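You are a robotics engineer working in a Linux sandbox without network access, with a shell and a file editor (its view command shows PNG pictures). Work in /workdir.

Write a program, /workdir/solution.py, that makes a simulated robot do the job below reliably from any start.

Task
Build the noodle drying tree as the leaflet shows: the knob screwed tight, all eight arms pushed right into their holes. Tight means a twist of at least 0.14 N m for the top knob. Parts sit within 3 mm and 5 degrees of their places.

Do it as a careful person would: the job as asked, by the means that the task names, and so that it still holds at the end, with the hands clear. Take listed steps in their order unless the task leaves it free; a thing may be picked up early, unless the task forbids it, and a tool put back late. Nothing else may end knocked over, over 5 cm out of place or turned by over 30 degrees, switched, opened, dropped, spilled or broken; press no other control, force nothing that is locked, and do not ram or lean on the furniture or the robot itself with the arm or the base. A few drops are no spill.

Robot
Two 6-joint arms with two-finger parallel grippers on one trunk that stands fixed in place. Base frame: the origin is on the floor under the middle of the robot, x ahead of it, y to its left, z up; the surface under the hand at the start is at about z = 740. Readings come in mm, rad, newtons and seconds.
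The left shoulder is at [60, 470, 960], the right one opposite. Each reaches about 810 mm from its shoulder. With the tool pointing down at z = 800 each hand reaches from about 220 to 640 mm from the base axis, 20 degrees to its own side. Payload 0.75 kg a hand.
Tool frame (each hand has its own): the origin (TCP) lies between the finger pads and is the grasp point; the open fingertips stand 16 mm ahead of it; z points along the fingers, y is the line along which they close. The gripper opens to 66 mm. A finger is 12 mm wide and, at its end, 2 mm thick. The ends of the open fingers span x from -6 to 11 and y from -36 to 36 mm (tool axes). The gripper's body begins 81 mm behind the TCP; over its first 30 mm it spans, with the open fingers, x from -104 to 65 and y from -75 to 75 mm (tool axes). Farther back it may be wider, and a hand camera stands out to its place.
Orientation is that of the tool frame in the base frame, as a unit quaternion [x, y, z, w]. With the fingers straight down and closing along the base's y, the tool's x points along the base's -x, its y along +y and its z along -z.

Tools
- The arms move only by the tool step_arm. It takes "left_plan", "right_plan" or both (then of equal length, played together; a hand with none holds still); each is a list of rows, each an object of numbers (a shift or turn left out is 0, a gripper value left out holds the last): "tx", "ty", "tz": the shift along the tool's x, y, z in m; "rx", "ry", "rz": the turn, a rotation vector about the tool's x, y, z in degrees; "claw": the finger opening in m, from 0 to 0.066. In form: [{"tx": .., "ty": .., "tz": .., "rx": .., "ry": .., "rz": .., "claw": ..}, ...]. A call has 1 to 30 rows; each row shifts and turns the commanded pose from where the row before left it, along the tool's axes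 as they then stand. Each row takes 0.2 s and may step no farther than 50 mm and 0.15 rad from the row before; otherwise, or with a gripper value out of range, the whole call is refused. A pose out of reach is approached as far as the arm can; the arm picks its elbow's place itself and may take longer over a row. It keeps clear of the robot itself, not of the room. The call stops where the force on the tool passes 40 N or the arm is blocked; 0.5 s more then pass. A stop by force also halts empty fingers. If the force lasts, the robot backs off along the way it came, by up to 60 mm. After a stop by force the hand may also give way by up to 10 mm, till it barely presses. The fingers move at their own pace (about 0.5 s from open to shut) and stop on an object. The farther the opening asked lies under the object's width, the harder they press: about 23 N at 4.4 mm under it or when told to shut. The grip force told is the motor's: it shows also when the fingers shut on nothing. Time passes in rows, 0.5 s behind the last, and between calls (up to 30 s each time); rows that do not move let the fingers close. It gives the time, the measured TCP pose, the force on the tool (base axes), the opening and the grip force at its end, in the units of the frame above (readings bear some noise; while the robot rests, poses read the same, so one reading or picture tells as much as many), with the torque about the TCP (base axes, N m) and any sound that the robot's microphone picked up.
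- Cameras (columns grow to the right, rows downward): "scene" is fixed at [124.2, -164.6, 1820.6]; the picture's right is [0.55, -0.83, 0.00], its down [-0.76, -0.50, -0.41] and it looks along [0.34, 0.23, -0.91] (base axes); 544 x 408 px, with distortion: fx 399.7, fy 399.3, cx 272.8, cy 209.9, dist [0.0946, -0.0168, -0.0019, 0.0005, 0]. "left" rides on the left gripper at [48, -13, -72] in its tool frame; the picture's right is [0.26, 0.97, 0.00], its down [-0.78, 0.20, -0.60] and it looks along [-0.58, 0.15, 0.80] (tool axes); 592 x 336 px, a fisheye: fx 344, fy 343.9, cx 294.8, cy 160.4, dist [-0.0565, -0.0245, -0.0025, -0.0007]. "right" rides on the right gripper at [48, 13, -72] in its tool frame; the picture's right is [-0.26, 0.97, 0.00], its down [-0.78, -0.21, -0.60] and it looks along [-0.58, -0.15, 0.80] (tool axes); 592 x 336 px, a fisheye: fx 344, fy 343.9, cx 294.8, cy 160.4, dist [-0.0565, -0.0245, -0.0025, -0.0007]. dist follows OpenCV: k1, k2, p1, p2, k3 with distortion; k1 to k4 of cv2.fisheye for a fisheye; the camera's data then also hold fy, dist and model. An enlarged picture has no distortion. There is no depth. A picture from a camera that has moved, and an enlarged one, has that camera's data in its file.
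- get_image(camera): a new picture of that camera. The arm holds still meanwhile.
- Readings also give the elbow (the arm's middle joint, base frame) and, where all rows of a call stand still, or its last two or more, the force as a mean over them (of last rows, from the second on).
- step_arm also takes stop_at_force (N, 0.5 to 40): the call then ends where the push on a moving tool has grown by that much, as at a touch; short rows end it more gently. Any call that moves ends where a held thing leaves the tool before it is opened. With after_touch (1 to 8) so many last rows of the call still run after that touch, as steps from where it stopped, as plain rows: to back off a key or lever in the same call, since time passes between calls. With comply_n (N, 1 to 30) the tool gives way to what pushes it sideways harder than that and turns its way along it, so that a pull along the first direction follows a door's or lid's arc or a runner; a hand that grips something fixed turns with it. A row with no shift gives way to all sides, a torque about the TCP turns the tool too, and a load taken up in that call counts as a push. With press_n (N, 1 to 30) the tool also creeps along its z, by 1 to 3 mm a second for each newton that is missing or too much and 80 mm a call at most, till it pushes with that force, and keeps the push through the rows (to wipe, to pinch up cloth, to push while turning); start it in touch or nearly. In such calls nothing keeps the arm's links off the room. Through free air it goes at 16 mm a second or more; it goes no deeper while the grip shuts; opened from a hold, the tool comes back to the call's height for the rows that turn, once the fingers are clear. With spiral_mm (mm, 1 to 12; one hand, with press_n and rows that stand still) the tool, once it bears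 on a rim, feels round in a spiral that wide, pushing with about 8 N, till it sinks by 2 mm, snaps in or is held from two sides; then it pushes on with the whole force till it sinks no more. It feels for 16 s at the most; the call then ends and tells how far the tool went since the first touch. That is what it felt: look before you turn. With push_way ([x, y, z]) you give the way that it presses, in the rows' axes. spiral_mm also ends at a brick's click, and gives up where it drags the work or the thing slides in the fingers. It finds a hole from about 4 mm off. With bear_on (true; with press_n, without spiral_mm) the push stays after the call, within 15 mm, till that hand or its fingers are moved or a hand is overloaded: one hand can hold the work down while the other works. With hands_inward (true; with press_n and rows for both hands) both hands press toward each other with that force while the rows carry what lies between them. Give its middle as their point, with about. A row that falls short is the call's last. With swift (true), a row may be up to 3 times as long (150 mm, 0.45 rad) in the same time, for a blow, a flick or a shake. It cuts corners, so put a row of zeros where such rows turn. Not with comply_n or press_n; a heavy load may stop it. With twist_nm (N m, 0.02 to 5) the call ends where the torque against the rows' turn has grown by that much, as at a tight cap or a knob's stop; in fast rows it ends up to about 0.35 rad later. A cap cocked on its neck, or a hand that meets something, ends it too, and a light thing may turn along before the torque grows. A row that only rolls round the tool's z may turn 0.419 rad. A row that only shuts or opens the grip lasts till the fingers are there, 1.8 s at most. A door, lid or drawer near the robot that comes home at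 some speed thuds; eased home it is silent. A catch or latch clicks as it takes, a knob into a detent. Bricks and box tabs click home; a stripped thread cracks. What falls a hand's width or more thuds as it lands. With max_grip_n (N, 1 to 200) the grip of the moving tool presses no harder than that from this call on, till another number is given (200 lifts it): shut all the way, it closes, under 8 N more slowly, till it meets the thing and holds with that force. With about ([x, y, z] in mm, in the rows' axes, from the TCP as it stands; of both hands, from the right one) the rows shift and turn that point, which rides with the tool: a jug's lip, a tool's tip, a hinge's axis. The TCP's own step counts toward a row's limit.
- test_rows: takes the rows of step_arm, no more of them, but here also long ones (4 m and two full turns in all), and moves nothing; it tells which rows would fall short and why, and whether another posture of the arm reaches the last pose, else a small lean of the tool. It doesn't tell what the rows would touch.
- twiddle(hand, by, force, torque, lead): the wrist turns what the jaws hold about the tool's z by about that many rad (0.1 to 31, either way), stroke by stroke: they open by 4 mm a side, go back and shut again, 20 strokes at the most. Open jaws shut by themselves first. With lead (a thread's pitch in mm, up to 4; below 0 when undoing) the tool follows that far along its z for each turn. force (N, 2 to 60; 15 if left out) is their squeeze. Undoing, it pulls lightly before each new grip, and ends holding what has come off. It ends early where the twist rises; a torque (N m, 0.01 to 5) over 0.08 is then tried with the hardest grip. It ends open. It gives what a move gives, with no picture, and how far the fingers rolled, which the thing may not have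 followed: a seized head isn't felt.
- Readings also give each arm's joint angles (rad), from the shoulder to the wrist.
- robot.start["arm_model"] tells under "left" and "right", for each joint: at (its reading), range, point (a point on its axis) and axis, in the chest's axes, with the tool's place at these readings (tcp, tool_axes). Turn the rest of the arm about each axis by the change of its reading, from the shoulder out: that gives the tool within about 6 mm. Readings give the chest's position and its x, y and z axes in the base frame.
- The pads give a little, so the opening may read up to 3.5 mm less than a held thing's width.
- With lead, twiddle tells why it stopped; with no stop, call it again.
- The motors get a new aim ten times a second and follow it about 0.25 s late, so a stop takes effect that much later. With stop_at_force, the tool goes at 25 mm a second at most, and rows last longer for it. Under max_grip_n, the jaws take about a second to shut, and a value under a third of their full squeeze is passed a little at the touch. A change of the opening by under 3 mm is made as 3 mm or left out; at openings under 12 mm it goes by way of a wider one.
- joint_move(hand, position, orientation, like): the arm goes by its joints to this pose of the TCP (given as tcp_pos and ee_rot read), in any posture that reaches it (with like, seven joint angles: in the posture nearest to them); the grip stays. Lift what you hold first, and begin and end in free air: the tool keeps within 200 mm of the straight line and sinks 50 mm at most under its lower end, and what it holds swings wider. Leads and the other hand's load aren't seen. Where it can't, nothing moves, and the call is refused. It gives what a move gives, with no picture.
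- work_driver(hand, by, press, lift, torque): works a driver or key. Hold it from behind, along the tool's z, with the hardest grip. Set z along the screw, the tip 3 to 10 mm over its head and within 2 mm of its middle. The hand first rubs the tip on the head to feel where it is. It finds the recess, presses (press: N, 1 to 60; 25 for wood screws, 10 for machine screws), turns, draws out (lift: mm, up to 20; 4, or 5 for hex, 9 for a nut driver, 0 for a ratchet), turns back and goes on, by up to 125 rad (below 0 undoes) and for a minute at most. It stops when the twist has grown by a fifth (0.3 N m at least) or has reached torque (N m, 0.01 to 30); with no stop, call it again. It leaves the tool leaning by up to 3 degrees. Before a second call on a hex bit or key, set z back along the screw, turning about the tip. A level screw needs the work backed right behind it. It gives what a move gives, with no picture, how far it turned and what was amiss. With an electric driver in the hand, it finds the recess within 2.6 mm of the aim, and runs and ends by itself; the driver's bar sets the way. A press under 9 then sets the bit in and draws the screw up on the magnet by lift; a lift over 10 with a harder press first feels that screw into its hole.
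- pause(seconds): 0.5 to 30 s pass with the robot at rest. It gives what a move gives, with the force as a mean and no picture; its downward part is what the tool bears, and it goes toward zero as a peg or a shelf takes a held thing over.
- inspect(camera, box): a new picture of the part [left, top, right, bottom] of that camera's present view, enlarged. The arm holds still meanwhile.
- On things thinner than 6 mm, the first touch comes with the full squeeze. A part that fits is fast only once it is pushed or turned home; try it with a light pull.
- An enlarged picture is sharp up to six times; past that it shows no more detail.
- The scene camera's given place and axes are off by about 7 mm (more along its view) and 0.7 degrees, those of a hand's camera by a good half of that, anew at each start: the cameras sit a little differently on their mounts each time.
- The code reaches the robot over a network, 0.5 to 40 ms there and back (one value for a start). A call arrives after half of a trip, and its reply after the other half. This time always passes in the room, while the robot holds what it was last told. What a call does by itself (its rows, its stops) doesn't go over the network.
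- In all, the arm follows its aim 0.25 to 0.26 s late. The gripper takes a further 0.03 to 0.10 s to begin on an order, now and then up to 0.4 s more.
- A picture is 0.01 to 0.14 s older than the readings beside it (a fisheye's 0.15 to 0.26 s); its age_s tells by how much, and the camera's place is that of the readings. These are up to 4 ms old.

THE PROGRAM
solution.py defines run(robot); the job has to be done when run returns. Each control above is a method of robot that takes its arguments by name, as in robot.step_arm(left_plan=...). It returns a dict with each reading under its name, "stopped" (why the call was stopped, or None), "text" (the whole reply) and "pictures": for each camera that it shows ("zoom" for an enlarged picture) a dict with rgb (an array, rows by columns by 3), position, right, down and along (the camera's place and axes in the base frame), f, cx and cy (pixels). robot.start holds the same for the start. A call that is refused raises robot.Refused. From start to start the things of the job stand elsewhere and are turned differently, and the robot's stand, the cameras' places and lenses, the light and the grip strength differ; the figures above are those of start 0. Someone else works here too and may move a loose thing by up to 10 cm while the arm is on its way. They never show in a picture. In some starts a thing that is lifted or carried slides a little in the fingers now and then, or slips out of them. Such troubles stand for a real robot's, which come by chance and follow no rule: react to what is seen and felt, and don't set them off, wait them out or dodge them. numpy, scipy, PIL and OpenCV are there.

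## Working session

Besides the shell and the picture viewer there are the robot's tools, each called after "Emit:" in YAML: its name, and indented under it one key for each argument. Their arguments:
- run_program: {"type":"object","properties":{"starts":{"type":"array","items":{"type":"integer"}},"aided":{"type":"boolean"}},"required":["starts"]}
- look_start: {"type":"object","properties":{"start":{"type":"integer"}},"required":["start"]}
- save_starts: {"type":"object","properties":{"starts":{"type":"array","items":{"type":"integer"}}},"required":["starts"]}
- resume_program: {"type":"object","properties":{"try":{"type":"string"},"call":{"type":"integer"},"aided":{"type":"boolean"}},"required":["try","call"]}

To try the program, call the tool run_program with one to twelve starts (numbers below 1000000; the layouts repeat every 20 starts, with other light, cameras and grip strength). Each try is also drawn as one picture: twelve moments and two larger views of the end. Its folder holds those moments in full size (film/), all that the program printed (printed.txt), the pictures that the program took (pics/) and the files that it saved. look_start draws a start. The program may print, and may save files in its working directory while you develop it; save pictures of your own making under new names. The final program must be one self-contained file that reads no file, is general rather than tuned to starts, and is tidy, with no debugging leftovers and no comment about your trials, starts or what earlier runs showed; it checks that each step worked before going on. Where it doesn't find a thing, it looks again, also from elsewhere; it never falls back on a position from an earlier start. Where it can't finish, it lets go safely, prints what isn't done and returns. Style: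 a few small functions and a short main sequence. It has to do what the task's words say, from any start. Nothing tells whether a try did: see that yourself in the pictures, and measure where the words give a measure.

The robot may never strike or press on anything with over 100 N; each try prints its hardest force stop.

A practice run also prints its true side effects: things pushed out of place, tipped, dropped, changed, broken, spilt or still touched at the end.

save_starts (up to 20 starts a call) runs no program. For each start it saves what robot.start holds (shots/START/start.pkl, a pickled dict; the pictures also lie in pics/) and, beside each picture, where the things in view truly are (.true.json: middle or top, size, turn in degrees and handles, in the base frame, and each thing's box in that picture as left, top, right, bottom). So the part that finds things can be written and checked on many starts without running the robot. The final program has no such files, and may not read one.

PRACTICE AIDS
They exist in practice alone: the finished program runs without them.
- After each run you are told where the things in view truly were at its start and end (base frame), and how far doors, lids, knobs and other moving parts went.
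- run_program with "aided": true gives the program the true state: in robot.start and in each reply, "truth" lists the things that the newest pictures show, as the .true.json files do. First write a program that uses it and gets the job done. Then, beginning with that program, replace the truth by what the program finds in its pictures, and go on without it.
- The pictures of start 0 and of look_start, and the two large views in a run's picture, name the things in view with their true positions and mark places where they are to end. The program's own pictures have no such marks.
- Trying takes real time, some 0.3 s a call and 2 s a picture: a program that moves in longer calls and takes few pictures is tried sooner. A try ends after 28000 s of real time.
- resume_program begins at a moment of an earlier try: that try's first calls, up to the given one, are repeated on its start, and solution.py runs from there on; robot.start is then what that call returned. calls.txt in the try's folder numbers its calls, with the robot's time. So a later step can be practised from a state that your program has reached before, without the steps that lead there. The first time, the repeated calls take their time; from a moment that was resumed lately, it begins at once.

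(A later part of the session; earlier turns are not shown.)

```bash
cd /workdir && cat src/10_geometry.py src/20_parts.py src/40_arm.py
```

```text
"""Builds the noodle drying tree with two arms.

The parts are found by fitting their outlines to the edges in the pictures. The arms
are calibrated on the same outlines. One hand then places each part while the other
hand's camera watches. Units: mm, rad and N, unless a name says degrees.
"""
import heapq
import itertools
from contextlib import suppress
from functools import cache, cached_property

import cv2
import numpy as np
from scipy.spatial import ConvexHull
from scipy.spatial.transform import Rotation

TABLE = 740.0
UP = np.array([0.0, 0.0, 1.0])
DEG = np.pi / 180


class Trouble(Exception):
    """A step did not work out."""


class Hopeless(Exception):
    """Something cannot be done, however often it is tried."""


# ---------------------------------------------------------------- poses

def turn(v):
    return cv2.Rodrigues(np.asarray(v, float))[0]


def turn_of(R):
    return Rotation.from_matrix(R).as_rotvec()


def yawed(angle):
    return turn([0, 0, angle])


def pose(p=(0, 0, 0), R=None):
    T = np.eye(4)
    T[:3, 3] = p
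    if R is not None:
        T[:3, :3] = R
    return T


def twist(x):
    return pose(x[:3], turn(x[3:6]))


def nudged(T, x):
    """T shifted by x[:3] and turned about its origin by x[3:], in base axes."""
    return pose(T[:3, 3] + x[:3], turn(x[3:6]) @ T[:3, :3])


def slid(T, x):
    """T shifted by x[:2] in the level and turned about the vertical by x[2]."""
    return nudged(T, [x[0], x[1], 0, 0, 0, x[2]])


def lifted(T, height):
    return pose(height * UP) @ T


def gap_to(A, B):
    return np.r_[B[:3, 3] - A[:3, 3], turn_of(B[:3, :3] @ A[:3, :3].T)]


def inv(T):
    return pose(-T[:3, :3].T @ T[:3, 3], T[:3, :3].T)


def apply(T, points):
    return np.asarray(points, float) @ T[:3, :3].T + T[:3, 3]


def norm(v):
    return np.linalg.norm(v, axis=-1)


def unit(v):
    return v / np.linalg.norm(v, axis=-1, keepdims=True)


def bearing(v):
    return np.arctan2(v[1], v[0])


def wrap(angle, period=2 * np.pi):
    return (angle + period / 2) % period - period / 2


def pointing(azimuth, lean):
    """Tool axes with level jaws: fingers down, then raised by lean toward azimuth."""
    return yawed(azimuth) @ turn([0, np.pi - lean, 0])


def around(point, radius):
    return point + radius * np.r_[np.eye(3), -np.eye(3)]


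def backed(T, distance):
    return T @ pose([0, 0, -distance])


def level_span(a, b):
    return norm((a - b)[..., :2])


def aligning(a, b):
    """The least turn that takes direction a to direction b."""
    axis = np.cross(a, b)
    return turn(axis / (norm(axis) + 1e-12) * np.arctan2(norm(axis), a @ b))


# ---------------------------------------------------------------- shapes

class Solid:
    """A convex body, as bounding planes and as points on its surface."""

    def __init__(self, corners):
        self.corners = np.array(corners, float)
        self.hull = ConvexHull(self.corners)
        self.planes = np.unique(self.hull.equations.round(4), axis=0)
        self.middle = self.corners.mean(0)
        self.radius = norm(self.corners - self.middle).max()

    @cached_property
    def skin(self):
        points, step = [], max(5.0, self.radius / 12)
        for a, b, c in self.corners[self.hull.simplices]:
            n = int(max(norm(a - b), norm(b - c), norm(c - a)) / step) + 1
            points += [a + (b - a) * i / n + (c - a) * j / n for i in range(n + 1) for j in range(n + 1 - i)]
        points = np.vstack([self.corners, points])
        return points[np.unique(np.round(points / step), axis=0, return_index=True)[1]]

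    def heights(self, points):
        return points @ self.planes[:, :3].T + self.planes[:, 3]

    def hides(self, eye, points):
        ways, middle = unit(points - eye), self.middle - eye
        if not len(points) or middle @ middle - np.max(ways @ middle, initial=0) ** 2 > self.radius ** 2:
            return np.zeros(len(points), bool)
        a, b = self.heights(points) + 0.1, self.heights(eye) + 0.1
        cut = a / (a - b + 1e-12)
        enters = np.where(a > 0, np.where(b > 0, 2, cut), 0).max(1)
        return enters < np.where((a <= 0) & (b > 0), cut, 1).min(1)


class Shape:
    """Straight edges, rings and round walls that show in pictures, and solids that hide them."""

    def __init__(self, lines=(), rings=(), walls=(), solids=()):
        self.lines, self.rings, self.walls, self.solids = list(lines), list(rings), list(walls), list(solids)

    def __add__(self, other):
        return Shape(self.lines + other.lines, self.rings + other.rings,
                     self.walls + other.walls, self.solids + other.solids)

    def bulk(self):
        return Shape(solids=self.solids)

    @cached_property
    def corners(self):
        return np.vstack([solid.corners for solid in self.solids])

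    @cached_property
    def skin(self):
        return np.vstack([solid.skin for solid in self.solids])

    def outline(self, eye, step):
        """Points on the edges as seen from eye, and the edges' directions there."""
        lines, limbs = list(self.lines), []
        for z0, r0, z1, r1 in self.walls:
            cosine = (r0 - (r0 - r1) / (z1 - z0) * (eye[2] - z0)) / (norm(eye[:2]) + 1e-9)
            limb = np.arccos(np.clip(cosine, -1, 1))
            if limbs and limbs[-1][0] == (z0, r0) and abs(limb - limbs[-1][1]) > 0.01:
                arc = np.linspace(limbs[-1][1], limb, int(abs(limb - limbs[-1][1]) * 8) + 2)
                spans = [[(a, z0, r0), (b, z0, r0)] for a, b in zip(arc, arc[1:])]
            else:
                spans = []
            spans += [[(limb, z0, r0), (limb, z1, r1)]] * int(abs(cosine) < 1)
            lines += [[yawed(bearing(eye) + side * a) @ [r, 0, z] for a, z, r in span] for span in spans for side in (1, -1)]
            limbs.append(((z1, r1), limb))
        points, ways = [np.zeros((0, 3))], [np.zeros((0, 3))]
        for a, b in np.reshape(np.array(lines, float), (-1, 2, 3)):
            n = int(np.clip(norm(b - a) / step, 1, 250))
            points.append(a + (b - a) * (np.arange(n)[:, None] + 0.5) / n)
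            ways.append(np.tile(unit(b - a), (n, 1)))
        for T, r in self.rings:
            a = np.linspace(0, 2 * np.pi, int(np.clip(2 * np.pi * r / step, 10, 250)), endpoint=False)
            points.append(apply(T, np.c_[r * np.cos(a), r * np.sin(a), 0 * a]))
            ways.append(np.c_[-np.sin(a), np.cos(a), 0 * a] @ T[:3, :3].T)
        return np.vstack(points), np.vstack(ways)

    def distance(self, points):
        """How near the points come to the solids; below zero inside, never overrated."""
        least = 40.0
        for solid in self.solids:
            away = points - solid.middle
            near = points[np.einsum('ij,ij->i', away, away) < (solid.radius + max(least, 0)) ** 2]
            if len(near):
                least = min(least, solid.heights(near).max(1).min())
        return least


def box(xs, ys, zs):
    return Shape(solids=[Solid(list(itertools.product(xs, ys, zs)))])


def frame(width, depth, z):
    corners = np.array([[1, 1, 1], [-1, 1, 1], [-1, -1, 1], [1, -1, 1]]) * [width / 2, depth / 2, z]
    return Shape([(corners[i - 1], corners[i]) for i in range(4)])


def block(width, depth, z0, z1):
    low, high = frame(width, depth, z0), frame(width, depth, z1)
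    uprights = Shape([(a[0], b[0]) for a, b in zip(low.lines, high.lines)])
    return low + high + uprights + box((-width / 2, width / 2), (-depth / 2, depth / 2), (z0, z1))


def rings(*levels):
    return Shape(rings=[(pose([0, 0, z]), r) for z, r in levels])


def turned(*profile):
    """A round body from its (z, radius) profile, without rims."""
    a = np.linspace(0, 2 * np.pi, 32, endpoint=False)
    corners = np.vstack([np.c_[r * np.cos(a), r * np.sin(a), z + 0 * a] for z, r in profile])
    return Shape(walls=[p + q for p, q in zip(profile, profile[1:])], solids=[Solid(corners)])


def drum(height, radius):
    profile = (-height / 2, radius), (height / 2, radius)
    return turned(*profile) + rings(*profile)


# ---------------------------------------------------------------- the parts and the hand

def hole_pose(angle):
    """A side hole's mouth in its hub's frame, z pointing out."""
    return pose(R=yawed(angle)) @ pose([30, 0, 0], turn([0, np.pi / 2, 0]))


def hub(first_hole):
    holes = [(backed(hole_pose(first_hole + k * np.pi / 2), 0.05), 5.7) for k in range(4)]
    return drum(24, 30) + frame(14.4, 14.4, 12) + frame(14.4, 14.4, -12) + Shape(rings=holes)


def sleeve(height):
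    return drum(height, 16) + rings((height / 2, 11), (-height / 2, 11))


FIRST_HOLE = {'dark hub': 0.0, 'red hub': np.pi / 4}
KNOB_PROFILE = (-14.5, 9.0), (-4.0, 14.7), (7.0, 14.7), (14.5, 8.0)
SHAPES = {
    'parts board': block(260, 290, -4, 4),
    'dowel board': block(200, 290, -4, 4),
    'base': block(150, 150, -8, 16) + block(146, 146, -16, -8).bulk() + frame(15.8, 15.8, 16),
    'post': block(14, 14, -114.5, 98.5) + turned((98.5, 2.8), (114, 2.8)),
    'long sleeve': sleeve(100),
    'dark hub': hub(FIRST_HOLE['dark hub']),
    'short sleeve': sleeve(40),
    'red hub': hub(FIRST_HOLE['red hub']),
    'washer': drum(9, 20) + rings((4.5, 3.3), (-4.5, 3.3)),
    'knob': turned(*KNOB_PROFILE) + rings(KNOB_PROFILE[0], KNOB_PROFILE[-1], (-14.5, 3.3)),
    'dowel': turned((-70, 3.2), (-67.7, 4.5), (67.7, 4.5), (70, 3.2)) + rings((-70, 3.2), (70, 3.2)),
}
# The post's two cradles and the dowels' two rails stand on their boards.
SHAPES['parts board'] += box((-70, -60), (103, 127), (4, 18)) + box((60, 70), (103, 127), (4, 18))
SHAPES['dowel board'] += box((-47, -39), (-135, 135), (4, 17)) + box((39, 47), (-135, 135), (4, 17))


def half_length(kind):
    return -SHAPES[kind].corners[:, 2].min()


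def finger(side):
    """One finger, y counted from its pad."""
    levels = (16, -1, 10, 2), (-36, -24, 29, 22), (-50, -32, 33, 25), (-58, -28, 28, 25), (-75, -23, 23, 25)
    return Shape(solids=[Solid([(x, side * y, z) for z, x0, x1, thick in levels for x in (x0, x1) for y in (0, thick)])])


def finger_edges(side):
    edges = [(-1.5, 0, 14.8), (-20.5, 5.3, -39.2)], [(-1.5, 0, 14.8), (9.5, 0, 14.8)], [(9.5, 2, 14.8), (15.6, 15.9, -16.9)]
    return Shape([np.array(edge) * [1, side, 1] for edge in edges])


FINGERS = {side: finger(side) for side in (1, -1)}
FINGER_EDGES = {side: finger_edges(side) for side in (1, -1)}
PALM = {side: box((-27, 27), (-76, 76), (-106, -73)) + box((-38, 30), (-32, 32), (-230, -100))
        + box((-104, -42), (-24, 24), (-135, -86)) + box((42, 66), lens_housing, (-88, -66))
        for side, lens_housing in (('left', (-27, -3)), ('right', (3, 27)))}
FOREARM_SHAPE = box((-320, 25), (-35, 35), (-30, 30))


class Thing:
    """A part or board. T is its pose in the base frame, z along its axis; it rides on its carrier.

    One that is not sure has been seen from afar only; one that has entered is started in its seat.
    """

    def __init__(self, kind, T, sure=True):
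        self.kind, self.shape, self.carrier, self.place = kind, SHAPES[kind], None, T
        self.sure, self.entered = sure, False

    @property
    def corners(self):
        return apply(self.T, self.shape.corners)

    @property
    def T(self):
        return self.carrier.T @ self.place if self.carrier else self.place

    @T.setter
    def T(self, T):
        place = inv(self.carrier.T) @ T if self.carrier else T
        self.place = pose(place[:3, 3], turn(turn_of(place[:3, :3])))

    @property
    def at(self):
        return self.T[:3, 3]

    @property
    def axis(self):
        return self.T[:3, 2]

    def ride_on(self, carrier):
        T = self.T
        self.carrier = carrier
        self.T = T

    def level_out(self, within=np.pi):
        """Take the axis to be upright or level, if it is that nearly so."""
        exact = unit(self.axis * (UP if abs(self.axis[2]) > 0.7 else 1 - UP))
        if exact @ self.axis > np.cos(within):
            self.T = pose(self.at, aligning(self.axis, exact) @ self.T[:3, :3])

    def rides_on(self, carrier):
        return self.carrier is carrier or (isinstance(self.carrier, Thing) and self.carrier.rides_on(carrier))

# ---------------------------------------------------------------- the arms

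UPPER_ARM, FOREARM, HAND, ELBOW_BEND = 305.8, 300.0, 199.7, 0.1963
TOOL_AXES = turn([0, np.pi / 2, 0])
# How far a joint's command has to lead it against friction, for a falling and a rising angle.
LEAD = np.array([[-0.18, -1.6, -0.6, -0.2, -0.25, -0.18], [0.15, 0.1, 0.2, 0.2, 0.15, 0.18]]) * DEG
LEAST_MOVE = np.array([0.04, 0.04, 0.05, 0.15, 0.1, 0.2]) * DEG
ROW_KEYS = 'tx', 'ty', 'tz', 'rx', 'ry', 'rz'
OPEN = 66.0


def strain(q):
    """How awkward a posture is: near full stretch, near a straight wrist, or twisted."""
    return 0.15 / max(q[2] - 0.2, 0.01) + 0.15 / max(abs(q[4]) - 0.12, 0.01) + 0.15 * (q[3] ** 2 + 0.5 * q[5] ** 2)


class Arm:
    """One arm. Calibration sets the offsets of its joints, its shoulder's mount and its camera's."""

    def __init__(self, robot, side, readings):
        self.robot, self.side, self.readings = robot, side, readings
        self.sign = 1 if side == 'left' else -1
        self.mirror = np.array([self.sign, 1, 1, self.sign, 1, self.sign])
        model = readings['arm_model'][side]
        self.used = [j for j, (low, high) in enumerate(model['range']) if high > low]
        self.limits = np.array(model['range'])[self.used].T
        self.shoulder = np.round(np.add(readings['chest position'], model['point'][1]))
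        self.rest = np.array([-0.7 * self.sign, -0.5, 2.2, 0.0, 1.2, 0.0])
        self.offset, self.mount = np.zeros(6), pose(self.shoulder)
        self.picture = readings['pictures'][side]
        self.camera = self.told_camera = inv(self.told) @ Lens(self.picture).told
        self.forget_aim()

    def forget_aim(self):
        """After a stop, the robot goes on from where the arm stands."""
        self.lead, self.command = LEAD.copy(), self.angles(self.told)

    def reading(self, name):
        return np.array(self.readings[f'{self.side}_{name}'])

    def angles(self, told):
        """The motors' angles, refined by a told tool pose. The right arm's are mirrored."""
        read = self.reading('joint angles')[self.used] * self.mirror
        fine = min(self.postures(self.mount @ pose(-self.shoulder) @ told), key=lambda q: norm(q - read), default=read)
        return fine if norm(fine - read) < 0.1 else read

    @property
    def told(self):
        return pose(self.reading('tcp_pos'), Rotation.from_quat(self.reading('ee_rot')).as_matrix())

    @property
    def q(self):
        return self.angles(self.told) + self.offset

    @property
    def T(self):
        return self.forward(self.q)

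    @property
    def gap(self):
        return float(self.reading('finger_gap'))

    def forearm(self, q):
        """The forearm's pose at the wrist, x along it."""
        waist, upper = yawed(-q[0]), q[1] + ELBOW_BEND
        axes = waist @ turn([0, q[1] + q[2] - np.pi / 2, 0])
        return self.mount @ pose(UPPER_ARM * waist @ [np.sin(upper), 0, np.cos(upper)] + FOREARM * axes[:, 0], axes)

    def forward(self, q):
        wrist = turn([-q[3], 0, 0]) @ turn([0, q[4], 0]) @ turn([-q[5], 0, 0])
        return self.forearm(q) @ pose(HAND * wrist[:, 0], wrist @ TOOL_AXES)

    def postures(self, T):
        """The two postures that put the tool at T, or none."""
        w = (T[:3, 3] - HAND * T[:3, 2] - self.mount[:3, 3]) @ self.mount[:3, :3]
        span = norm(w)
        if not 120 < span < UPPER_ARM + FOREARM - 3:
            return []
        at_shoulder = np.arccos((UPPER_ARM ** 2 + span ** 2 - FOREARM ** 2) / (2 * UPPER_ARM * span))
        at_elbow = np.arccos((UPPER_ARM ** 2 + FOREARM ** 2 - span ** 2) / (2 * UPPER_ARM * FOREARM))
        q = [-bearing(w), np.arccos(w[2] / span) - at_shoulder - ELBOW_BEND, np.pi - at_elbow + ELBOW_BEND]
        M = self.forearm(q)[:3, :3].T @ T[:3, :3] @ TOOL_AXES.T
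        return [np.array(q + [-np.arctan2(s * M[1, 0], -s * M[2, 0]), s * np.arccos(np.clip(M[0, 0], -1, 1)),
                              -np.arctan2(s * M[0, 1], s * M[0, 2])]) for s in (1, -1)]

    def solve(self, T, near=None):
        """The posture for T within the joints' ranges: the easiest one, or that nearest to near."""
        low, high = self.limits + self.offset + [[0.06], [-0.06]]
        return min((q for q in self.postures(T) if np.all((q > low) & (q < high))),
                   key=lambda q: strain(q) if near is None else norm(q - near), default=None)

    def viewing(self, point, azimuth, dip, distance, roll):
        """The posture in which the camera looks at a point, in that azimuth and that steeply down."""
        along = yawed(azimuth) @ [np.cos(dip), 0, -np.sin(dip)]
        R = turn(roll * along) @ pointing(azimuth, np.pi / 2 - dip) @ aligning(self.camera[:3, 2], UP)
        return self.solve(pose(point - distance * along - R @ self.camera[:3, 3], R))

    def straight(self, q, T, step):
        """The postures on a straight line from posture q to the tool pose T, or None."""
        start, path = self.forward(q), [q]
        gap = gap_to(start, T)
        count = int(max(norm(gap[:3]), 300 * norm(gap[3:])) / step) + 1
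        for k in range(1, count + 1):
            path.append(self.solve(nudged(start, gap * k / count), path[-1]))
            if path[-1] is None or abs(path[-1][4]) < 0.1 or np.abs(path[-1] - path[-2]).max() > 0.25 + step / 60:
                return None
        return path[1:]

    def body(self, q, gap):
        """The arm's shapes and their poses."""
        T = self.forward(q)
        fingers = [(FINGERS[side], T @ pose([0, side * gap / 2, 0])) for side in (1, -1)]
        return fingers + [(PALM[self.side], T), (FOREARM_SHAPE, self.forearm(q))]

    def call(self, name, **options):
        try:
            reply = getattr(self.robot, name)(**options)
        except self.robot.Refused as refusal:
            self.forget_aim()
            raise Trouble(f'the {self.side} arm refused: {refusal}')
        self.readings.update(reply)
        return reply

    def rows_to(self, command):
        before, self.command = self.command, command
        for count in itertools.count(1):
            poses = [self.forward(before + (command - before) * k / count) for k in range(count + 1)]
            steps = [inv(A) @ B for A, B in zip(poses, poses[1:])]
            steps = np.array([np.r_[D[:3, 3] / 1000, turn_of(D[:3, :3]) / DEG] for D in steps])
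            if norm(steps[:, :3]).max() < 0.049 and norm(steps[:, 3:]).max() < 8.4:
                return [dict(zip(ROW_KEYS, map(float, step))) for step in steps]

    def play(self, rows, **options):
        for k in range(0, len(rows), 30):
            reply = self.call('step_arm', **{f'{self.side}_plan': rows[k:k + 30]}, **options)
            if reply['stopped'] or 'out of reach' in reply['text']:
                self.forget_aim()
                raise Trouble(f"the {self.side} arm fell short: {reply['stopped'] or 'out of reach'}")

    def swing(self, q):
        """Go by the joints, which also gets past a straight wrist."""
        command, like = q - self.offset + self.lead.mean(0), np.zeros(7)
        T, like[self.used] = pose(self.shoulder) @ inv(self.mount) @ self.forward(command), command * self.mirror
        reply = self.call('joint_move', hand=self.side, position=T[:3, 3].tolist(), like=like.tolist(),
                          orientation=Rotation.from_matrix(T[:3, :3]).as_quat().tolist())
        self.command = command
        if reply['stopped']:
            self.forget_aim()
            raise Trouble(f"the {self.side} arm fell short: {reply['stopped']}")

    def follow(self, path, learn=1.0):
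        """Run through postures, leading each joint by its friction. In free air, learn that lead from the miss."""
        rows, start, joints = [], self.q, np.arange(6)
        moving = np.abs(np.array(path) - start).max(0) > LEAST_MOVE
        for before, q in zip([start, *path], path):
            rising = (q > before).astype(int)
            lead = np.where(moving, self.lead[rising, joints], self.lead.mean(0))
            for aim in [q] if rows else [before, q]:
                rows += self.rows_to(aim - self.offset + lead)
        self.play(rows + [{}])
        short = learn * moving * np.clip(path[-1] - self.q, -0.008, 0.008)
        if norm(path[-1] - start) > 0.3:
            self.lead += short
        else:
            self.lead[rising, joints] += short
        self.lead = np.clip(self.lead, LEAD - 1.5 * DEG, LEAD + 1.5 * DEG)

    def glide(self, T, step=12.0, learn=1.0):
        path = self.straight(self.q, T, step)
        if path is None:
            raise Trouble(f'out of reach for the {self.side} arm')
        self.follow(path, learn)

    def creep(self, T, step=2.5):
        """Run up to T in short glides, each making up for the miss of the one before."""
        start, gap = self.T, gap_to(self.T, T)
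        count = int(norm(gap[:3]) / step) + 1
        for k in range(1, count + 1):
            self.glide(nudged(start, gap * k / count), 1.0, 0.6)

    def settle(self, T, within=0.7, tries=5):
        for _ in range(tries):
            miss = gap_to(self.T, T)
            if max(norm(miss[:3]), 60 * norm(miss[3:])) < within:
                break
            self.glide(T)

    def relax(self):
        """Aim between the leads, where friction holds the arm still."""
        self.play(self.rows_to(self.q - self.offset + self.lead.mean(0)))

    def roll(self, to, step=0.4, **options):
        """Turn the last joint alone. Returns why it was stopped, if it was."""
        count = int(abs(to - self.command[5]) / step) + 1
        rows = [{'rz': float((self.command[5] - to) / count / DEG)}] * count
        stopped = self.call('step_arm', **{f'{self.side}_plan': rows}, **options)['stopped']
        self.command = np.r_[self.command[:5], to]
        if stopped:
            self.forget_aim()
        return stopped

    def set_gap(self, gap):
        self.play([{'claw': float(np.clip(gap, 0, OPEN)) / 1000}, {}])
```

```bash
cd /workdir && cat src/50_workshop.py src/57_survey.py
```

```text
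# ---------------------------------------------------------------- the workshop

TUCKED = -0.35, 1.5
# Shifts of the tool: up, toward the shoulder, back along the fingers and to the side.
WAYS_OUT = np.array([(70, 0, 0, 0), (0, 0, 70, 0), (150, 40, 0, 0), (60, 0, 120, 0), (230, 100, 0, 0), (100, 180, 0, 0),
                     (50, 20, 0, 120), (50, 20, 0, -120), (200, 150, 0, 130), (200, 150, 0, -130)])


def spread(mm, degrees):
    """Spreads for a pose; each may be one number or three, in base axes."""
    return np.r_[np.broadcast_to(mm, 3), np.broadcast_to(degrees, 3) * DEG] + 1e-6


class Room:
    """What one arm and its load have to keep clear of as things stand now, or once it is alone."""

    def __init__(self, shop, arm, without=(), alone=False):
        self.arm, partner = arm, shop.partner(arm)
        self.load = [(t.shape, inv(arm.T) @ t.T) for t in shop.things if t.rides_on(arm)]
        standing = [(t.shape, t.T) for t in shop.things if not t.rides_on(arm) and t not in without] + shop.keep_out
        self.large = [(shape, inv(T)) for shape, T in standing if shape.solids[0].radius > 100]
        self.points = np.vstack([apply(T, shape.skin) for shape, T in standing] + [np.zeros((1, 3))])
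        self.partner = np.vstack([apply(T, shape.skin) for shape, T in partner.body(partner.rest if alone else partner.q, partner.gap)])

    def make_way(self, shift):
        """Leave the other arm room to make that shift."""
        self.partner = np.r_[self.partner, self.partner + shift]

    def clearance(self, q, gap, loaded=False):
        least, tool = 100.0, self.arm.forward(q)
        for shape, T in self.arm.body(q, gap) + [(shape, tool @ grip) for shape, grip in self.load if loaded]:
            corners, back = apply(T, shape.corners), inv(T)
            least = min(least, corners[:, 2].min() - TABLE, shape.distance(apply(back, self.points)),
                        shape.distance(apply(back, self.partner)) - 10,
                        *(large.distance(apply(N, corners)) for large, N in self.large))
        return least

    def ways_out(self, q):
        """Postures to pass on leaving q: raised, drawn in, backed off, to the side, or with the arm tucked up."""
        T = self.arm.forward(q)
        inward = unit((self.arm.shoulder - T[:3, 3]) * [1, 1, 0])
        ways = np.array([UP, inward, -T[:3, 2], np.cross(UP, inward)])
        found = [self.arm.solve(pose(shift @ ways) @ T, q) for shift in WAYS_OUT]
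        found = [p for p in found if p is not None]
        return found + [np.r_[q[0] + swing, TUCKED, q[3:]] for swing in (0, -0.4, 0.4)]

    def route(self, goal, gap, margin=25):
        """Postures between which the arm can swing to the goal, by the shortest free way; or None."""
        arm = self.arm
        nodes = [goal, arm.q, *self.ways_out(goal), *self.ways_out(arm.q)]
        room = cache(lambda k: self.clearance(nodes[k], gap, True))

        def is_free(a, b):
            steps = between(arm, nodes[a], nodes[b], 20)
            return (b == 1 or room(b) > 0.8 * margin) and all(
                self.clearance(steps[k], gap, True) > min(margin, room(a) - 2 + 3 * k, room(b) - 2 + 3 * (len(steps) - 1 - k))
                for k in sorted(range(len(steps)), key=lambda k: k % 5))

        ways, left = [(0, 0, [0])], set(range(len(nodes)))
        while ways:
            _, length, way = heapq.heappop(ways)
            if way[-1] in left and (len(way) == 1 or is_free(*way[-2:])):
                if way[-1] == 1:
                    return [nodes[k] for k in way[::-1]]
                left.remove(way[-1])
                for k in left:
                    further = length + 0.3 + norm(nodes[k] - nodes[way[-1]])
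                    heapq.heappush(ways, (further + norm(nodes[k] - nodes[1]), further, way + [k]))
        return None


def between(arm, a, b, step):
    """Postures from a to b, about step apart at the tool."""
    ways = [gap_to(arm.forward(a + (b - a) * s), arm.forward(a + (b - a) * (s + 0.25))) for s in (0, 0.25, 0.5, 0.75)]
    length = max(sum(max(norm(way[:3]), 250 * norm(way[3:])) for way in ways), 150 * np.abs(b - a).max())
    count = int(np.ceil(length / step - 0.01))
    return [a + (b - a) * (k + 1) / count for k in range(count)]


def placed(view):
    """A hand's view, placed by its arm's calibration."""
    q = view.angles + view.arm.offset
    view.T = view.arm.forward(q) @ view.arm.camera
    view.screens = [(shape, inv(view.T) @ T) for shape, T in view.arm.body(q, view.gap)[:2] + view.beside]
    return view


class Workshop:
    """The two arms and what is known of the things on the table."""

    def __init__(self, robot):
        self.robot, readings = robot, dict(robot.start)
        self.left, self.right = Arm(robot, 'left', readings), Arm(robot, 'right', readings)
        self.things, self.keep_out, self.table_edge = [], [], 0.0
        self.last_seen, self.ruled_out = [], {}

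    def partner(self, arm):
        return self.right if arm is self.left else self.left

    def nearest_first(self, point):
        return sorted((self.left, self.right), key=lambda arm: norm(arm.shoulder - point))

    def all(self, kind):
        return [thing for thing in self.things if thing.kind == kind]

    def __getitem__(self, kind):
        return self.all(kind)[0]

    def loose(self):
        return [thing for thing in self.things if thing.carrier is None]

    def load(self, arm):
        return next((thing for thing in self.things if thing.carrier is arm), None)

    def lose(self, part):
        self.things.remove(part)
        self.last_seen = [part.at]

    def room_at(self, points, things, overhang=0):
        """How far points on the table are from its near edge, from the zones to keep out of and from these things."""
        shapes = [(thing.shape, thing.T) for thing in things] + self.keep_out
        sides = [ConvexHull(apply(T, shape.corners)[:, :2]).equations for shape, T in shapes]
        return np.min([points[..., 0] + overhang - self.table_edge] + [(points[..., :2] @ s[:, :2].T + s[:, 2]).max(-1) for s in sides], 0)

    def park(self, arm):
        if np.abs(arm.q - arm.rest).max() > 0.2:
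            self.travel(arm, arm.rest)

    def travel(self, arm, goal):
        """Swing the arm to a posture by a free way."""
        room = Room(self, arm)
        route = room.route(goal, arm.gap) or room.route(goal, arm.gap, 12) or room.route(goal, arm.gap, 3)
        if route is None:
            raise Trouble(f'no free way for the {arm.side} arm')
        steps = [q for a, b in zip(route, route[1:]) for q in between(arm, a, b, 6)]
        for straight_wrist, stretch in itertools.groupby(steps, key=lambda q: abs(q[4]) < 0.16):
            stretch = list(stretch)
            if straight_wrist:
                arm.swing(stretch[-1])
            else:
                eased = 0.5 - 0.5 * np.cos(np.linspace(0, np.pi, len(stretch) // 4 + 3)[1:])
                arm.follow([stretch[k] for k in np.round(eased * (len(stretch) - 1)).astype(int)])

    def look(self, arm, points=None):
        """A view from the arm's camera, enlarged around the points if there are any."""
        arm.call('pause', seconds=0.5)
        if points is None:
            picture = self.robot.get_image(camera=arm.side)['pictures'][arm.side]
        else:
            window = Lens(arm.picture).window(apply(inv(arm.T @ arm.camera), points))
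            picture = self.robot.inspect(camera=arm.side, box=window)['pictures']['zoom']
        view = View(picture)
        view.arm, view.angles, view.gap = arm, arm.angles(view.told @ inv(arm.told_camera)), arm.gap
        view.poses = {thing: thing.T @ inv(thing.place) for thing in self.things}
        partner = self.partner(arm)
        view.beside = partner.body(partner.q, partner.gap)
        return placed(view)

    def refine(self, views, loose, shaky=(), reach=6.0):
        """Fit the poses of the loose things {thing: spread}, carriers first, and of the shaky views' cameras.

        Returns, for each thing, the share of its outline that found an edge.
        """
        things, shaky = list(loose), list(shaky)
        poses = [thing.T for thing in things]
        then = [[view.poses[t] @ t.place if isinstance(t.carrier, Arm) else t.T for t in things] for view in views]
        hidden = [(t.shape, t.T) for t in self.things if t not in loose]

        def moved(stood, x):
            shifts = {}
            for thing, T, dx in zip(things, stood, x.reshape(-1, 6)):
                shifts[thing] = shifts.get(thing.carrier, np.eye(4)) @ nudged(T, dx) @ inv(T)
            return [shifts[thing] @ T for thing, T in zip(things, stood)]

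        def model(x):
            sway = dict(zip(shaky, x.reshape(-1, 6)[len(things):]))
            cameras = [inv(nudged(view.T, sway[view]) if view in sway else view.T) for view in views]
            return [camera @ T for camera, stood in zip(cameras, then) for T in moved(stood, x)]

        spreads = np.concatenate([*loose.values()] + [spread(1.5, 0.3)] * len(shaky))
        x = None
        for grain, reaches in (reach / 10, (10, 7, 5)), (reach / 25, (7, 4)), (reach / 60, (5, 3, 2.5)):
            coarse = [v.shrunk(grain * v.f[0] / max(min(norm(gap_to(v.T, T)[:3]) for T in poses), 80), hidden) for v in views]
            x, found, count = fit([(v, t.shape) for v in coarse for t in things], model, spreads, reaches, x)
        for thing, T in zip(things, moved(poses, x)):
            thing.T = T
        for view, dx in zip(shaky, x.reshape(-1, 6)[len(things):]):
            view.T = nudged(view.T, dx)
        found, count = (a.reshape(len(views), -1).sum(0) for a in (found * count, count))
        return dict(zip(things, found / (count + 10)))

    def watch(self, arm, point, azimuth, dip, distance, subjects=(), unlike=()):
        """Bring the arm's camera to look at a point, as nearly as it can in that azimuth and that steeply down.

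        The azimuth counts from the shoulder's bearing, inward. The direction differs from those of the views unlike.
        The other hand is left room to go on with a part that it holds.
        """
        partner, room, options = self.partner(arm), Room(self, arm), []
        if held := self.load(partner):
            room.make_way(-40 * held.axis)
        for aside, steeper, farther, roll in itertools.product(range(-75, 76, 15), (0, -10, -22, 12, 25), (0, 50, 110), (0, 30, -30)):
            heading = bearing(point - arm.shoulder) - arm.sign * (azimuth + aside) * DEG
            q = arm.viewing(point, heading, (dip + steeper) * DEG, distance + farther, roll * DEG)
            if q is not None and abs(q[4]) > 0.2:
                options.append((0.5 * strain(q) + abs(aside) / 20 + abs(steeper) / 15 + farther / 70 + abs(roll) / 80, q))
        screens = partner.body(partner.q, partner.gap) + [(t.shape, t.T) for t in self.things if t not in subjects]
        for _, q in sorted(options, key=lambda option: option[0]):
            eye = (arm.forward(q) @ arm.camera)[:3, 3]
            alike = any(abs(unit(eye - point) @ unit(view.T[:3, 3] - point)) > 0.75 for view in unlike)
            hidden = np.any([solid.hides(apply(inv(T), eye), apply(inv(T), around(point, 14)))
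                             for shape, T in screens for solid in shape.solids], 0)
            if not alike and hidden.mean() < 0.4 and room.clearance(q, arm.gap, True) > 20 and room.route(q, arm.gap):
                return self.travel(arm, q)
        raise Trouble(f'no place for the {arm.side} camera')


# ---------------------------------------------------------------- the survey

# The left arm's views for the calibration; the right arm's are their mirror images. Per view: the point
# looked at, the azimuth from the shoulder's bearing, the dip, the distance and the roll (mm and degrees).
SCAN = ((450, 150, 40, 70, 450, 0), (450, 300, 20, 80, 350, 0), (600, 300, 20, 60, 400, 0), (450, 300, -20, 40, 450, -90),
        (500, 0, 0, 40, 450, -90), (500, 0, 40, 40, 450, -90), (450, 150, 40, 40, 400, 45), (450, 150, -40, 105, 300, 90))
# Rounds of the calibration, from coarse to fine: how far the pictures are shrunk, and the reaches in pixels.
ROUNDS = [[(12, (6, 5, 4, 3)), (8, (5, 4, 3))], [(8, (6, 4, 3)), (5, (5, 4))], [(3, (6, 4, 3)), (2, (4, 3)), (1, (4, 3, 2))]]
ROBOT_PLATE = box((-200, 205), (-650, 650), (740, 835))
LEAFLET = Shape(solids=[Solid([(x, y, z) for x, z in ((0, 740), (155, 1010), (400, 740), (400, 1010)) for y in (-620, 0)])])


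def scan(shop, arm):
    shop.park(shop.partner(arm))
    for x, y, aside, dip, distance, roll in SCAN:
        point = np.array([x, arm.sign * y, TABLE])
        heading = bearing(point - arm.shoulder) + arm.sign * aside * DEG
        shop.travel(arm, arm.viewing(point, heading, dip * DEG, distance, arm.sign * roll * DEG))
        yield shop.look(arm)


def calibrate(shop, views, things, stages):
    """Fit the joints' offsets, the mounts of shoulders and cameras, and the things' places to the views.

    Returns the share of the outlines that found an edge.
    """
    arms, stood = (shop.left, shop.right), [thing.T for thing in things]
    spreads = np.r_[np.tile(np.r_[np.full(6, 2 * DEG), spread(4, 0.3), spread(1.5, 0.25)], 2), np.tile([50, 50, 0.3], len(things))]
    x = np.zeros(len(spreads))
    x[:36] = np.ravel([np.r_[a.offset, gap_to(a.told_camera, a.camera), gap_to(pose(a.shoulder), a.mount)] for a in arms])

    def model(x):
        for arm, (offset, camera, mount) in zip(arms, x[:36].reshape(2, 3, 6)):
            arm.offset, arm.camera, arm.mount = offset, nudged(arm.told_camera, camera), nudged(pose(arm.shoulder), mount)
        poses, seen = [slid(T, dx) for T, dx in zip(stood, x[36:].reshape(-1, 3))], []
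        for view in views:
            tool = inv(view.arm.camera)
            room = tool @ inv(view.arm.forward(view.angles + view.arm.offset))
            seen += [room @ T for T in poses] + [tool @ pose([0, side * view.gap / 2, 0]) for side in FINGER_EDGES]
        return seen

    shapes = [thing.shape for thing in things] + list(FINGER_EDGES.values())
    for factor, reaches in stages:
        coarse = [view.shrunk(factor) for view in views]
        x, found, count = fit([(view, shape) for view in coarse for shape in shapes], model, spreads, reaches, x)
        model(x)
        views = [placed(view) for view in views]
    for thing, T, dx in zip(things, stood, x[36:].reshape(-1, 3)):
        thing.T = slid(T, dx)
    return np.average(found, weights=count + 1e-6)


def table_edge(views, base):
    plan = Plan(views, (130, -400), (base.at[0] - 110, 400), TABLE, 4)
    return plan.points[0, np.argmax(plan.edges[0].mean(0) * plan.reddening(1.0)[0].mean(0)), 0]


def survey(shop):
    """Calibrate the arms on the boards and the base, then find the parts."""
    shop.things = []
    shop.keep_out = [(box((150, 1100), (-600, 750), (740, 870)) + box((600, 1100), (-600, 750), (870, 1020)), np.eye(4))]
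    left, right = list(scan(shop, shop.left)), list(scan(shop, shop.right))
    slant, square = np.arange(-30, 31, 3) * DEG, np.arange(0, 90, 3) * DEG
    for stages in ROUNDS:
        shop.things = [Thing(kind, spot_slab(views, kind, (200, y0), (800, y1), yaws)) for kind, views, y0, y1, yaws in (
            ('parts board', left, -50, 650, slant), ('dowel board', right, -600, 100, slant), ('base', left + right, -300, 300, square))]
        found = calibrate(shop, left + right, shop.things, stages)
    if found < 0.5:
        raise Trouble('the calibration does not fit the pictures')
    shop.table_edge, rack = table_edge(left + right, shop['base']), shop['dowel board'].T
    shop.keep_out = [(ROBOT_PLATE, np.eye(4)), (LEAFLET, pose([rack[0, 3] + 120, 0, 0]))]
    shop.things += [Thing('dowel', rack @ pose([0, y, 18.5], LYING)) for y in np.arange(-122.5, 123, 35)]
    shop.things += [Thing('post', shop['parts board'].T @ pose([3, 115, 21], LYING))]
    centre = shop['parts board'].at + [45, 0, 0]
    take_stock(shop, left + right + sweep(shop, centre), centre)
    return True
```

```bash
cd /workdir && cat src/60_handle.py
```

```text
# ---------------------------------------------------------------- taking and carrying

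# Per part, in the order of preference: the hand's leans from the part's axis in degrees (below zero with the
# camera toward the part's top), the heights on that axis to grip at, and how far toward the fingertips it lies.
GRIPS = {
    'post': ((68, 76, 84), (-46, -30, -10, 20, 42, 82), (0, 8, 12)),
    'long sleeve': ((55, 65, 75), (20, 32), (0, 6)),
    'dark hub': ((42, 48, 30), (5, 7, 9), (2, 6)),
    'short sleeve': ((45, 55, 65), (4, 10), (0, 6)),
    'red hub': ((25, 35, 15, 45), (4, 6, 8), (2, 6)),
    'washer': ((20, 30, 10, 38), (1.5, 3, 4), (11.5,)),
    'knob': ((0,), (2, 5), (8,)),
    'dowel': ((-60, 60, -75, 75, 90, -90), (20, 0, 35), (7, 11, 13.5)),
}
PASSING_GRIPS = dict(GRIPS, knob=((48, 35, 60, 135), (0, 2), (8, 11)), dowel=((55, -55, 70, -70, 85, -85), (57,), (7, 11, 13.5)))
DRAGGING_GRIPS = (68, 62, 76), (-46, -38), (0, 8)
WIDTHS = {'post': 14, 'long sleeve': 32, 'short sleeve': 32, 'dark hub': 60, 'red hub': 60, 'washer': 40, 'knob': 29.4, 'dowel': 9}
RETREAT = dict.fromkeys(WIDTHS, 45) | {'knob': 24}


class Seat:
    """A part's place on its anchor, or in the room. It may go there turned by any multiple of pitch degrees.

    It comes along -z: it is measured at the height hover, and enters its seat at the height entry.
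    """

    def __init__(self, kind, anchor, place, entry, hover, pitch, lying=False):
        self.kind, self.anchor, self.place, self.lying = kind, anchor, place, lying
        self.entry, self.hover, self.pitch = entry, hover, pitch
        turns = [yawed(angle * DEG) for angle in range(0, 360, pitch)]
        self.spins = [a @ LYING @ b for a in turns for b in turns] if lying else turns
        self.spin, self.fastened = self.spins[0], kind != 'knob'

    @property
    def T(self):
        return self.anchor.T @ self.place if self.anchor else self.place

    def above(self, height):
        return self.T @ pose([0, 0, height], self.spin)

    def tool(self, part, height):
        return self.above(height) @ inv(part.place)

    def height(self, part):
        return (inv(self.T) @ part.T)[2, 3]

    def engages(self, part):
        """Whether the part is in line with the seat, and no higher than where it hovers."""
        offset = inv(self.T) @ part.T
        return norm(offset[:2, 3]) < 12 and -8 < offset[2, 3] < self.hover + 8 and offset[2, 2] > 0.95

    def take_spin_of(self, part):
        self.spin = max(self.spins, key=lambda spin: np.sum(self.T[:3, :3] @ spin * part.T[:3, :3]))

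    def postures(self, arm, grip):
        """The costs, spins and hovering postures with which a part in that grip can be seated, best first."""
        options, spin = [], self.spin
        for self.spin in self.spins:
            high = arm.solve(self.above(self.hover + 4) @ grip)
            low = None if high is None else arm.solve(self.above(0) @ grip)
            if low is not None:
                upward = max((self.above(0) @ grip)[2, 2] + 0.3, 0)
                options.append((strain(high) + strain(low) + 2 * np.abs(high - low).max() + 3 * upward, self.spin, high))
        self.spin = spin
        return sorted(options, key=lambda option: option[0])

    def choose(self, room, grip):
        """Settle on the best spin for which the hand's way is free; returns the hovering posture or None."""
        for _, self.spin, q in self.postures(room.arm, grip)[:16]:
            down = room.arm.straight(q, self.above(0) @ grip, 25)
            back = down and room.arm.straight(down[-1], backed(self.above(0) @ grip, RETREAT[self.kind]), 25)
            if back and all(room.clearance(p, WIDTHS[self.kind] + 12) > 1 for p in [q] + down + back):
                return q
        return None


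def run_up(part):
    """From how far the hand comes up to a part. There is little reach to spare over the stud."""
    return 27 if part.kind == 'knob' and part.entered else 55


def plan_grasp(shop, arm, part, seat, grips):
    """The best free grasp that also reaches the seat: the tool's pose in the part's frame, and the opening."""
    options, seating = [], {}
    for (i, lean), (j, height), (k, depth) in itertools.product(*map(enumerate, grips)):
        for azimuth in range(0, 360, 90 if part.kind == 'post' else 15):
            grip = pose([0, 0, height], pointing(azimuth * DEG, lean * DEG)) @ pose([-4.5 * (lean != 0), 0, -depth])
            key = i, j, k, azimuth % seat.pitch
            for side in (np.eye(4), FLIP)[:1 if part.kind in ('post', 'knob') or seat.engages(part) else 2]:
                T = part.T @ side @ grip
                q = arm.solve(T) if T[2, 2] < -0.15 else None
                if q is not None:
                    if key not in seating:
                        seating[key] = min([option[0] for option in seat.postures(arm, grip)] + [np.inf])
                    options.append((strain(q) + seating[key] / 2 + 0.2 * (i + j + k) + 3 * abs(T[2, 1]), key, grip, side, q))
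    room, later = (Room(shop, arm, [part], alone) for alone in (part.carrier is not shop.partner(arm), True))
    if isinstance(part.carrier, Arm):
        room.make_way(-RETREAT[part.kind] * part.carrier.T[:3, 2])
    blocked, routes = set(), 5
    for cost, key, grip, side, q in sorted(options, key=lambda option: option[0])[:400]:
        for opening in np.minimum(WIDTHS[part.kind] + np.array([16, 9]), OPEN):
            if cost < np.inf and routes and key not in blocked and room.clearance(q, opening) > 1.5:
                path = arm.straight(q, backed(part.T @ side @ grip, run_up(part)), 14)
                if not path or any(room.clearance(p, opening) < 3 for p in path):
                    continue
                if seat.choose(later, grip) is None:
                    blocked.add(key)
                elif room.route(path[-1], opening):
                    part.T = part.T @ side
                    return grip, opening
                else:
                    routes -= 1
                break
    return None


def holds(arm, part):
    return abs(arm.gap + 1.5 - WIDTHS[part.kind]) < 3.5


def take(shop, arm, part, grip, opening):
    """Close the hand on a part, after a last look from just before it."""
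    arm.set_gap(opening)
    shop.travel(arm, arm.solve(backed(part.T @ grip, run_up(part)), arm.solve(part.T @ grip)))
    planned = part.at
    if not confirm(shop, [shop.look(arm, np.vstack([part.corners, around(part.at, 40)]))], part, 0.3, 8):
        raise Trouble(f'the {part.kind} is no longer where it was')
    if norm(part.at - planned) > 7:
        raise Trouble(f'the {part.kind} has moved')
    T = part.T @ grip
    arm.glide(backed(T, 26))
    arm.settle(backed(T, 26), 1.0)
    arm.glide(T, 6)
    arm.settle(T, 0.8, 2)
    arm.set_gap(0)
    if not holds(arm, part):
        let_go(arm, part)
        raise Trouble(f'the fingers did not close on the {part.kind}')
    part.ride_on(arm)
    part.place[1, 3] = 0


def let_go(arm, part):
    arm.relax()
    arm.set_gap(WIDTHS[part.kind] + 12)
    arm.glide(backed(arm.T, RETREAT[part.kind]), 8)


def carry(shop, arm, part, seat):
    """Bring a held part to hover over its seat. Returns whether the arm reaches it."""
    q = seat.choose(Room(shop, arm, alone=True), inv(part.place))
    if q is not None:
        shop.park(shop.partner(arm))
        shop.travel(arm, q)
        arm.glide(seat.tool(part, seat.hover), 2)
    return q is not None


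def places_to_put_down(shop, arm, kind, taker, avoid=()):
    """Seats on the bare table within the arm's reach, the handiest for the taker first."""
    points = np.array([(x, y, TABLE) for x in range(260, 700, 30) for y in range(-500, 560, 30)])
    standing = [thing for thing in shop.things if not isinstance(thing.carrier, Arm)]
    room = shop.room_at(points, [*standing, *avoid]) - SHAPES[kind].solids[0].radius
    cost = np.maximum(level_span(points, taker.shoulder), 480) - 2 * np.minimum(room, 30)
    best = [points[k] for k in np.argsort(cost) if room[k] > 12 and level_span(points[k], arm.shoulder) < 680][:24:2]
    upright = [Seat(kind, None, pose(point + half_length(kind) * UP), 0, 25, 15) for point in best]
    lying = [Seat(kind, None, pose(point + WIDTHS[kind] / 2 * UP), 0, 25, 45, lying=True) for point in best]
    return lying if kind in ('post', 'dowel') else upright + lying * (kind == 'knob')


def meeting_places(shop, giver):
    """Seats in the air over the tree, where a dowel lies across between the arms."""
    across = turn([-giver.sign * np.pi / 2, 0, 0])
    return [Seat('dowel', None, pose([shop['post'].at[0] + x, 0, z], across), 0, 0, 15) for x, z in ((110, 1030), (40, 1060), (-30, 1080))]


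def stopovers(shop, arm, seat):
    """Where an arm can leave a part that it cannot bring to its seat, so that it can be taken on from there."""
    if seat.kind == 'dowel':
        yield from meeting_places(shop, arm)
        return
    if seat.kind == 'knob':
        yield seat
    taker = shop.nearest_first(seat.T[:3, 3])[0]
    for place in places_to_put_down(shop, arm, seat.kind, taker):
        if place.lying or plan_grasp(shop, taker, Thing(seat.kind, place.T), seat, GRIPS[seat.kind]):
            yield place


def pick(shop, part, ways, lift=50):
    """Take a part in the first of the ways (arm, seat, grips) that is open. Returns the arm."""
    for arm, seat, grips in ways:
        if grasp := plan_grasp(shop, arm, part, seat, grips):
            shop.park(shop.partner(arm))
            take(shop, arm, part, *grasp)
            if lift:
                arm.glide(lifted(arm.T, lift))
            return arm
    raise Trouble(f'no hand can take the {part.kind}')


def fetch(shop, part, seat):
    """Take a part so that it can go to its seat, or else so that it can be passed on."""
    arms = shop.nearest_first(part.at)
    direct = ((arm, seat, GRIPS[part.kind]) for arm in arms)
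    passing = ((arm, stop, PASSING_GRIPS[part.kind]) for arm in arms for stop in stopovers(shop, arm, seat))
    if seat.engages(part):
        pick(shop, part, direct, lift=0)
    else:
        pick(shop, part, itertools.chain(direct, passing))


def put_down(shop, arm, part, seats):
    for seat in seats:
        if carry(shop, arm, part, seat):
            arm.glide(seat.tool(part, 6), 4)
            arm.creep(seat.tool(part, -1.5))
            part.ride_on(None)
            part.sure = False
            return let_go(arm, part)
    raise Trouble(f'no place to put the {part.kind} down')


def set_aside(shop, part, avoid=()):
    """Put a part down on the bare table, clear of the things to avoid."""
    def places(arm):
        return places_to_put_down(shop, arm, part.kind, arm, avoid)

    if not isinstance(part.carrier, Arm):
        pick(shop, part, ((arm, place, PASSING_GRIPS[part.kind]) for arm in shop.nearest_first(part.at) for place in places(arm)))
    put_down(shop, part.carrier, part, places(part.carrier))


def hand_over(shop, giver, part, seat):
    taker = shop.partner(giver)
    for meeting in meeting_places(shop, giver):
        if carry(shop, giver, part, meeting) and (grasp := plan_grasp(shop, taker, part, seat, GRIPS[part.kind])):
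            giver.relax()
            take(shop, taker, part, *grasp)
            return let_go(giver, part)
    raise Trouble(f'the {part.kind} cannot change hands')
```

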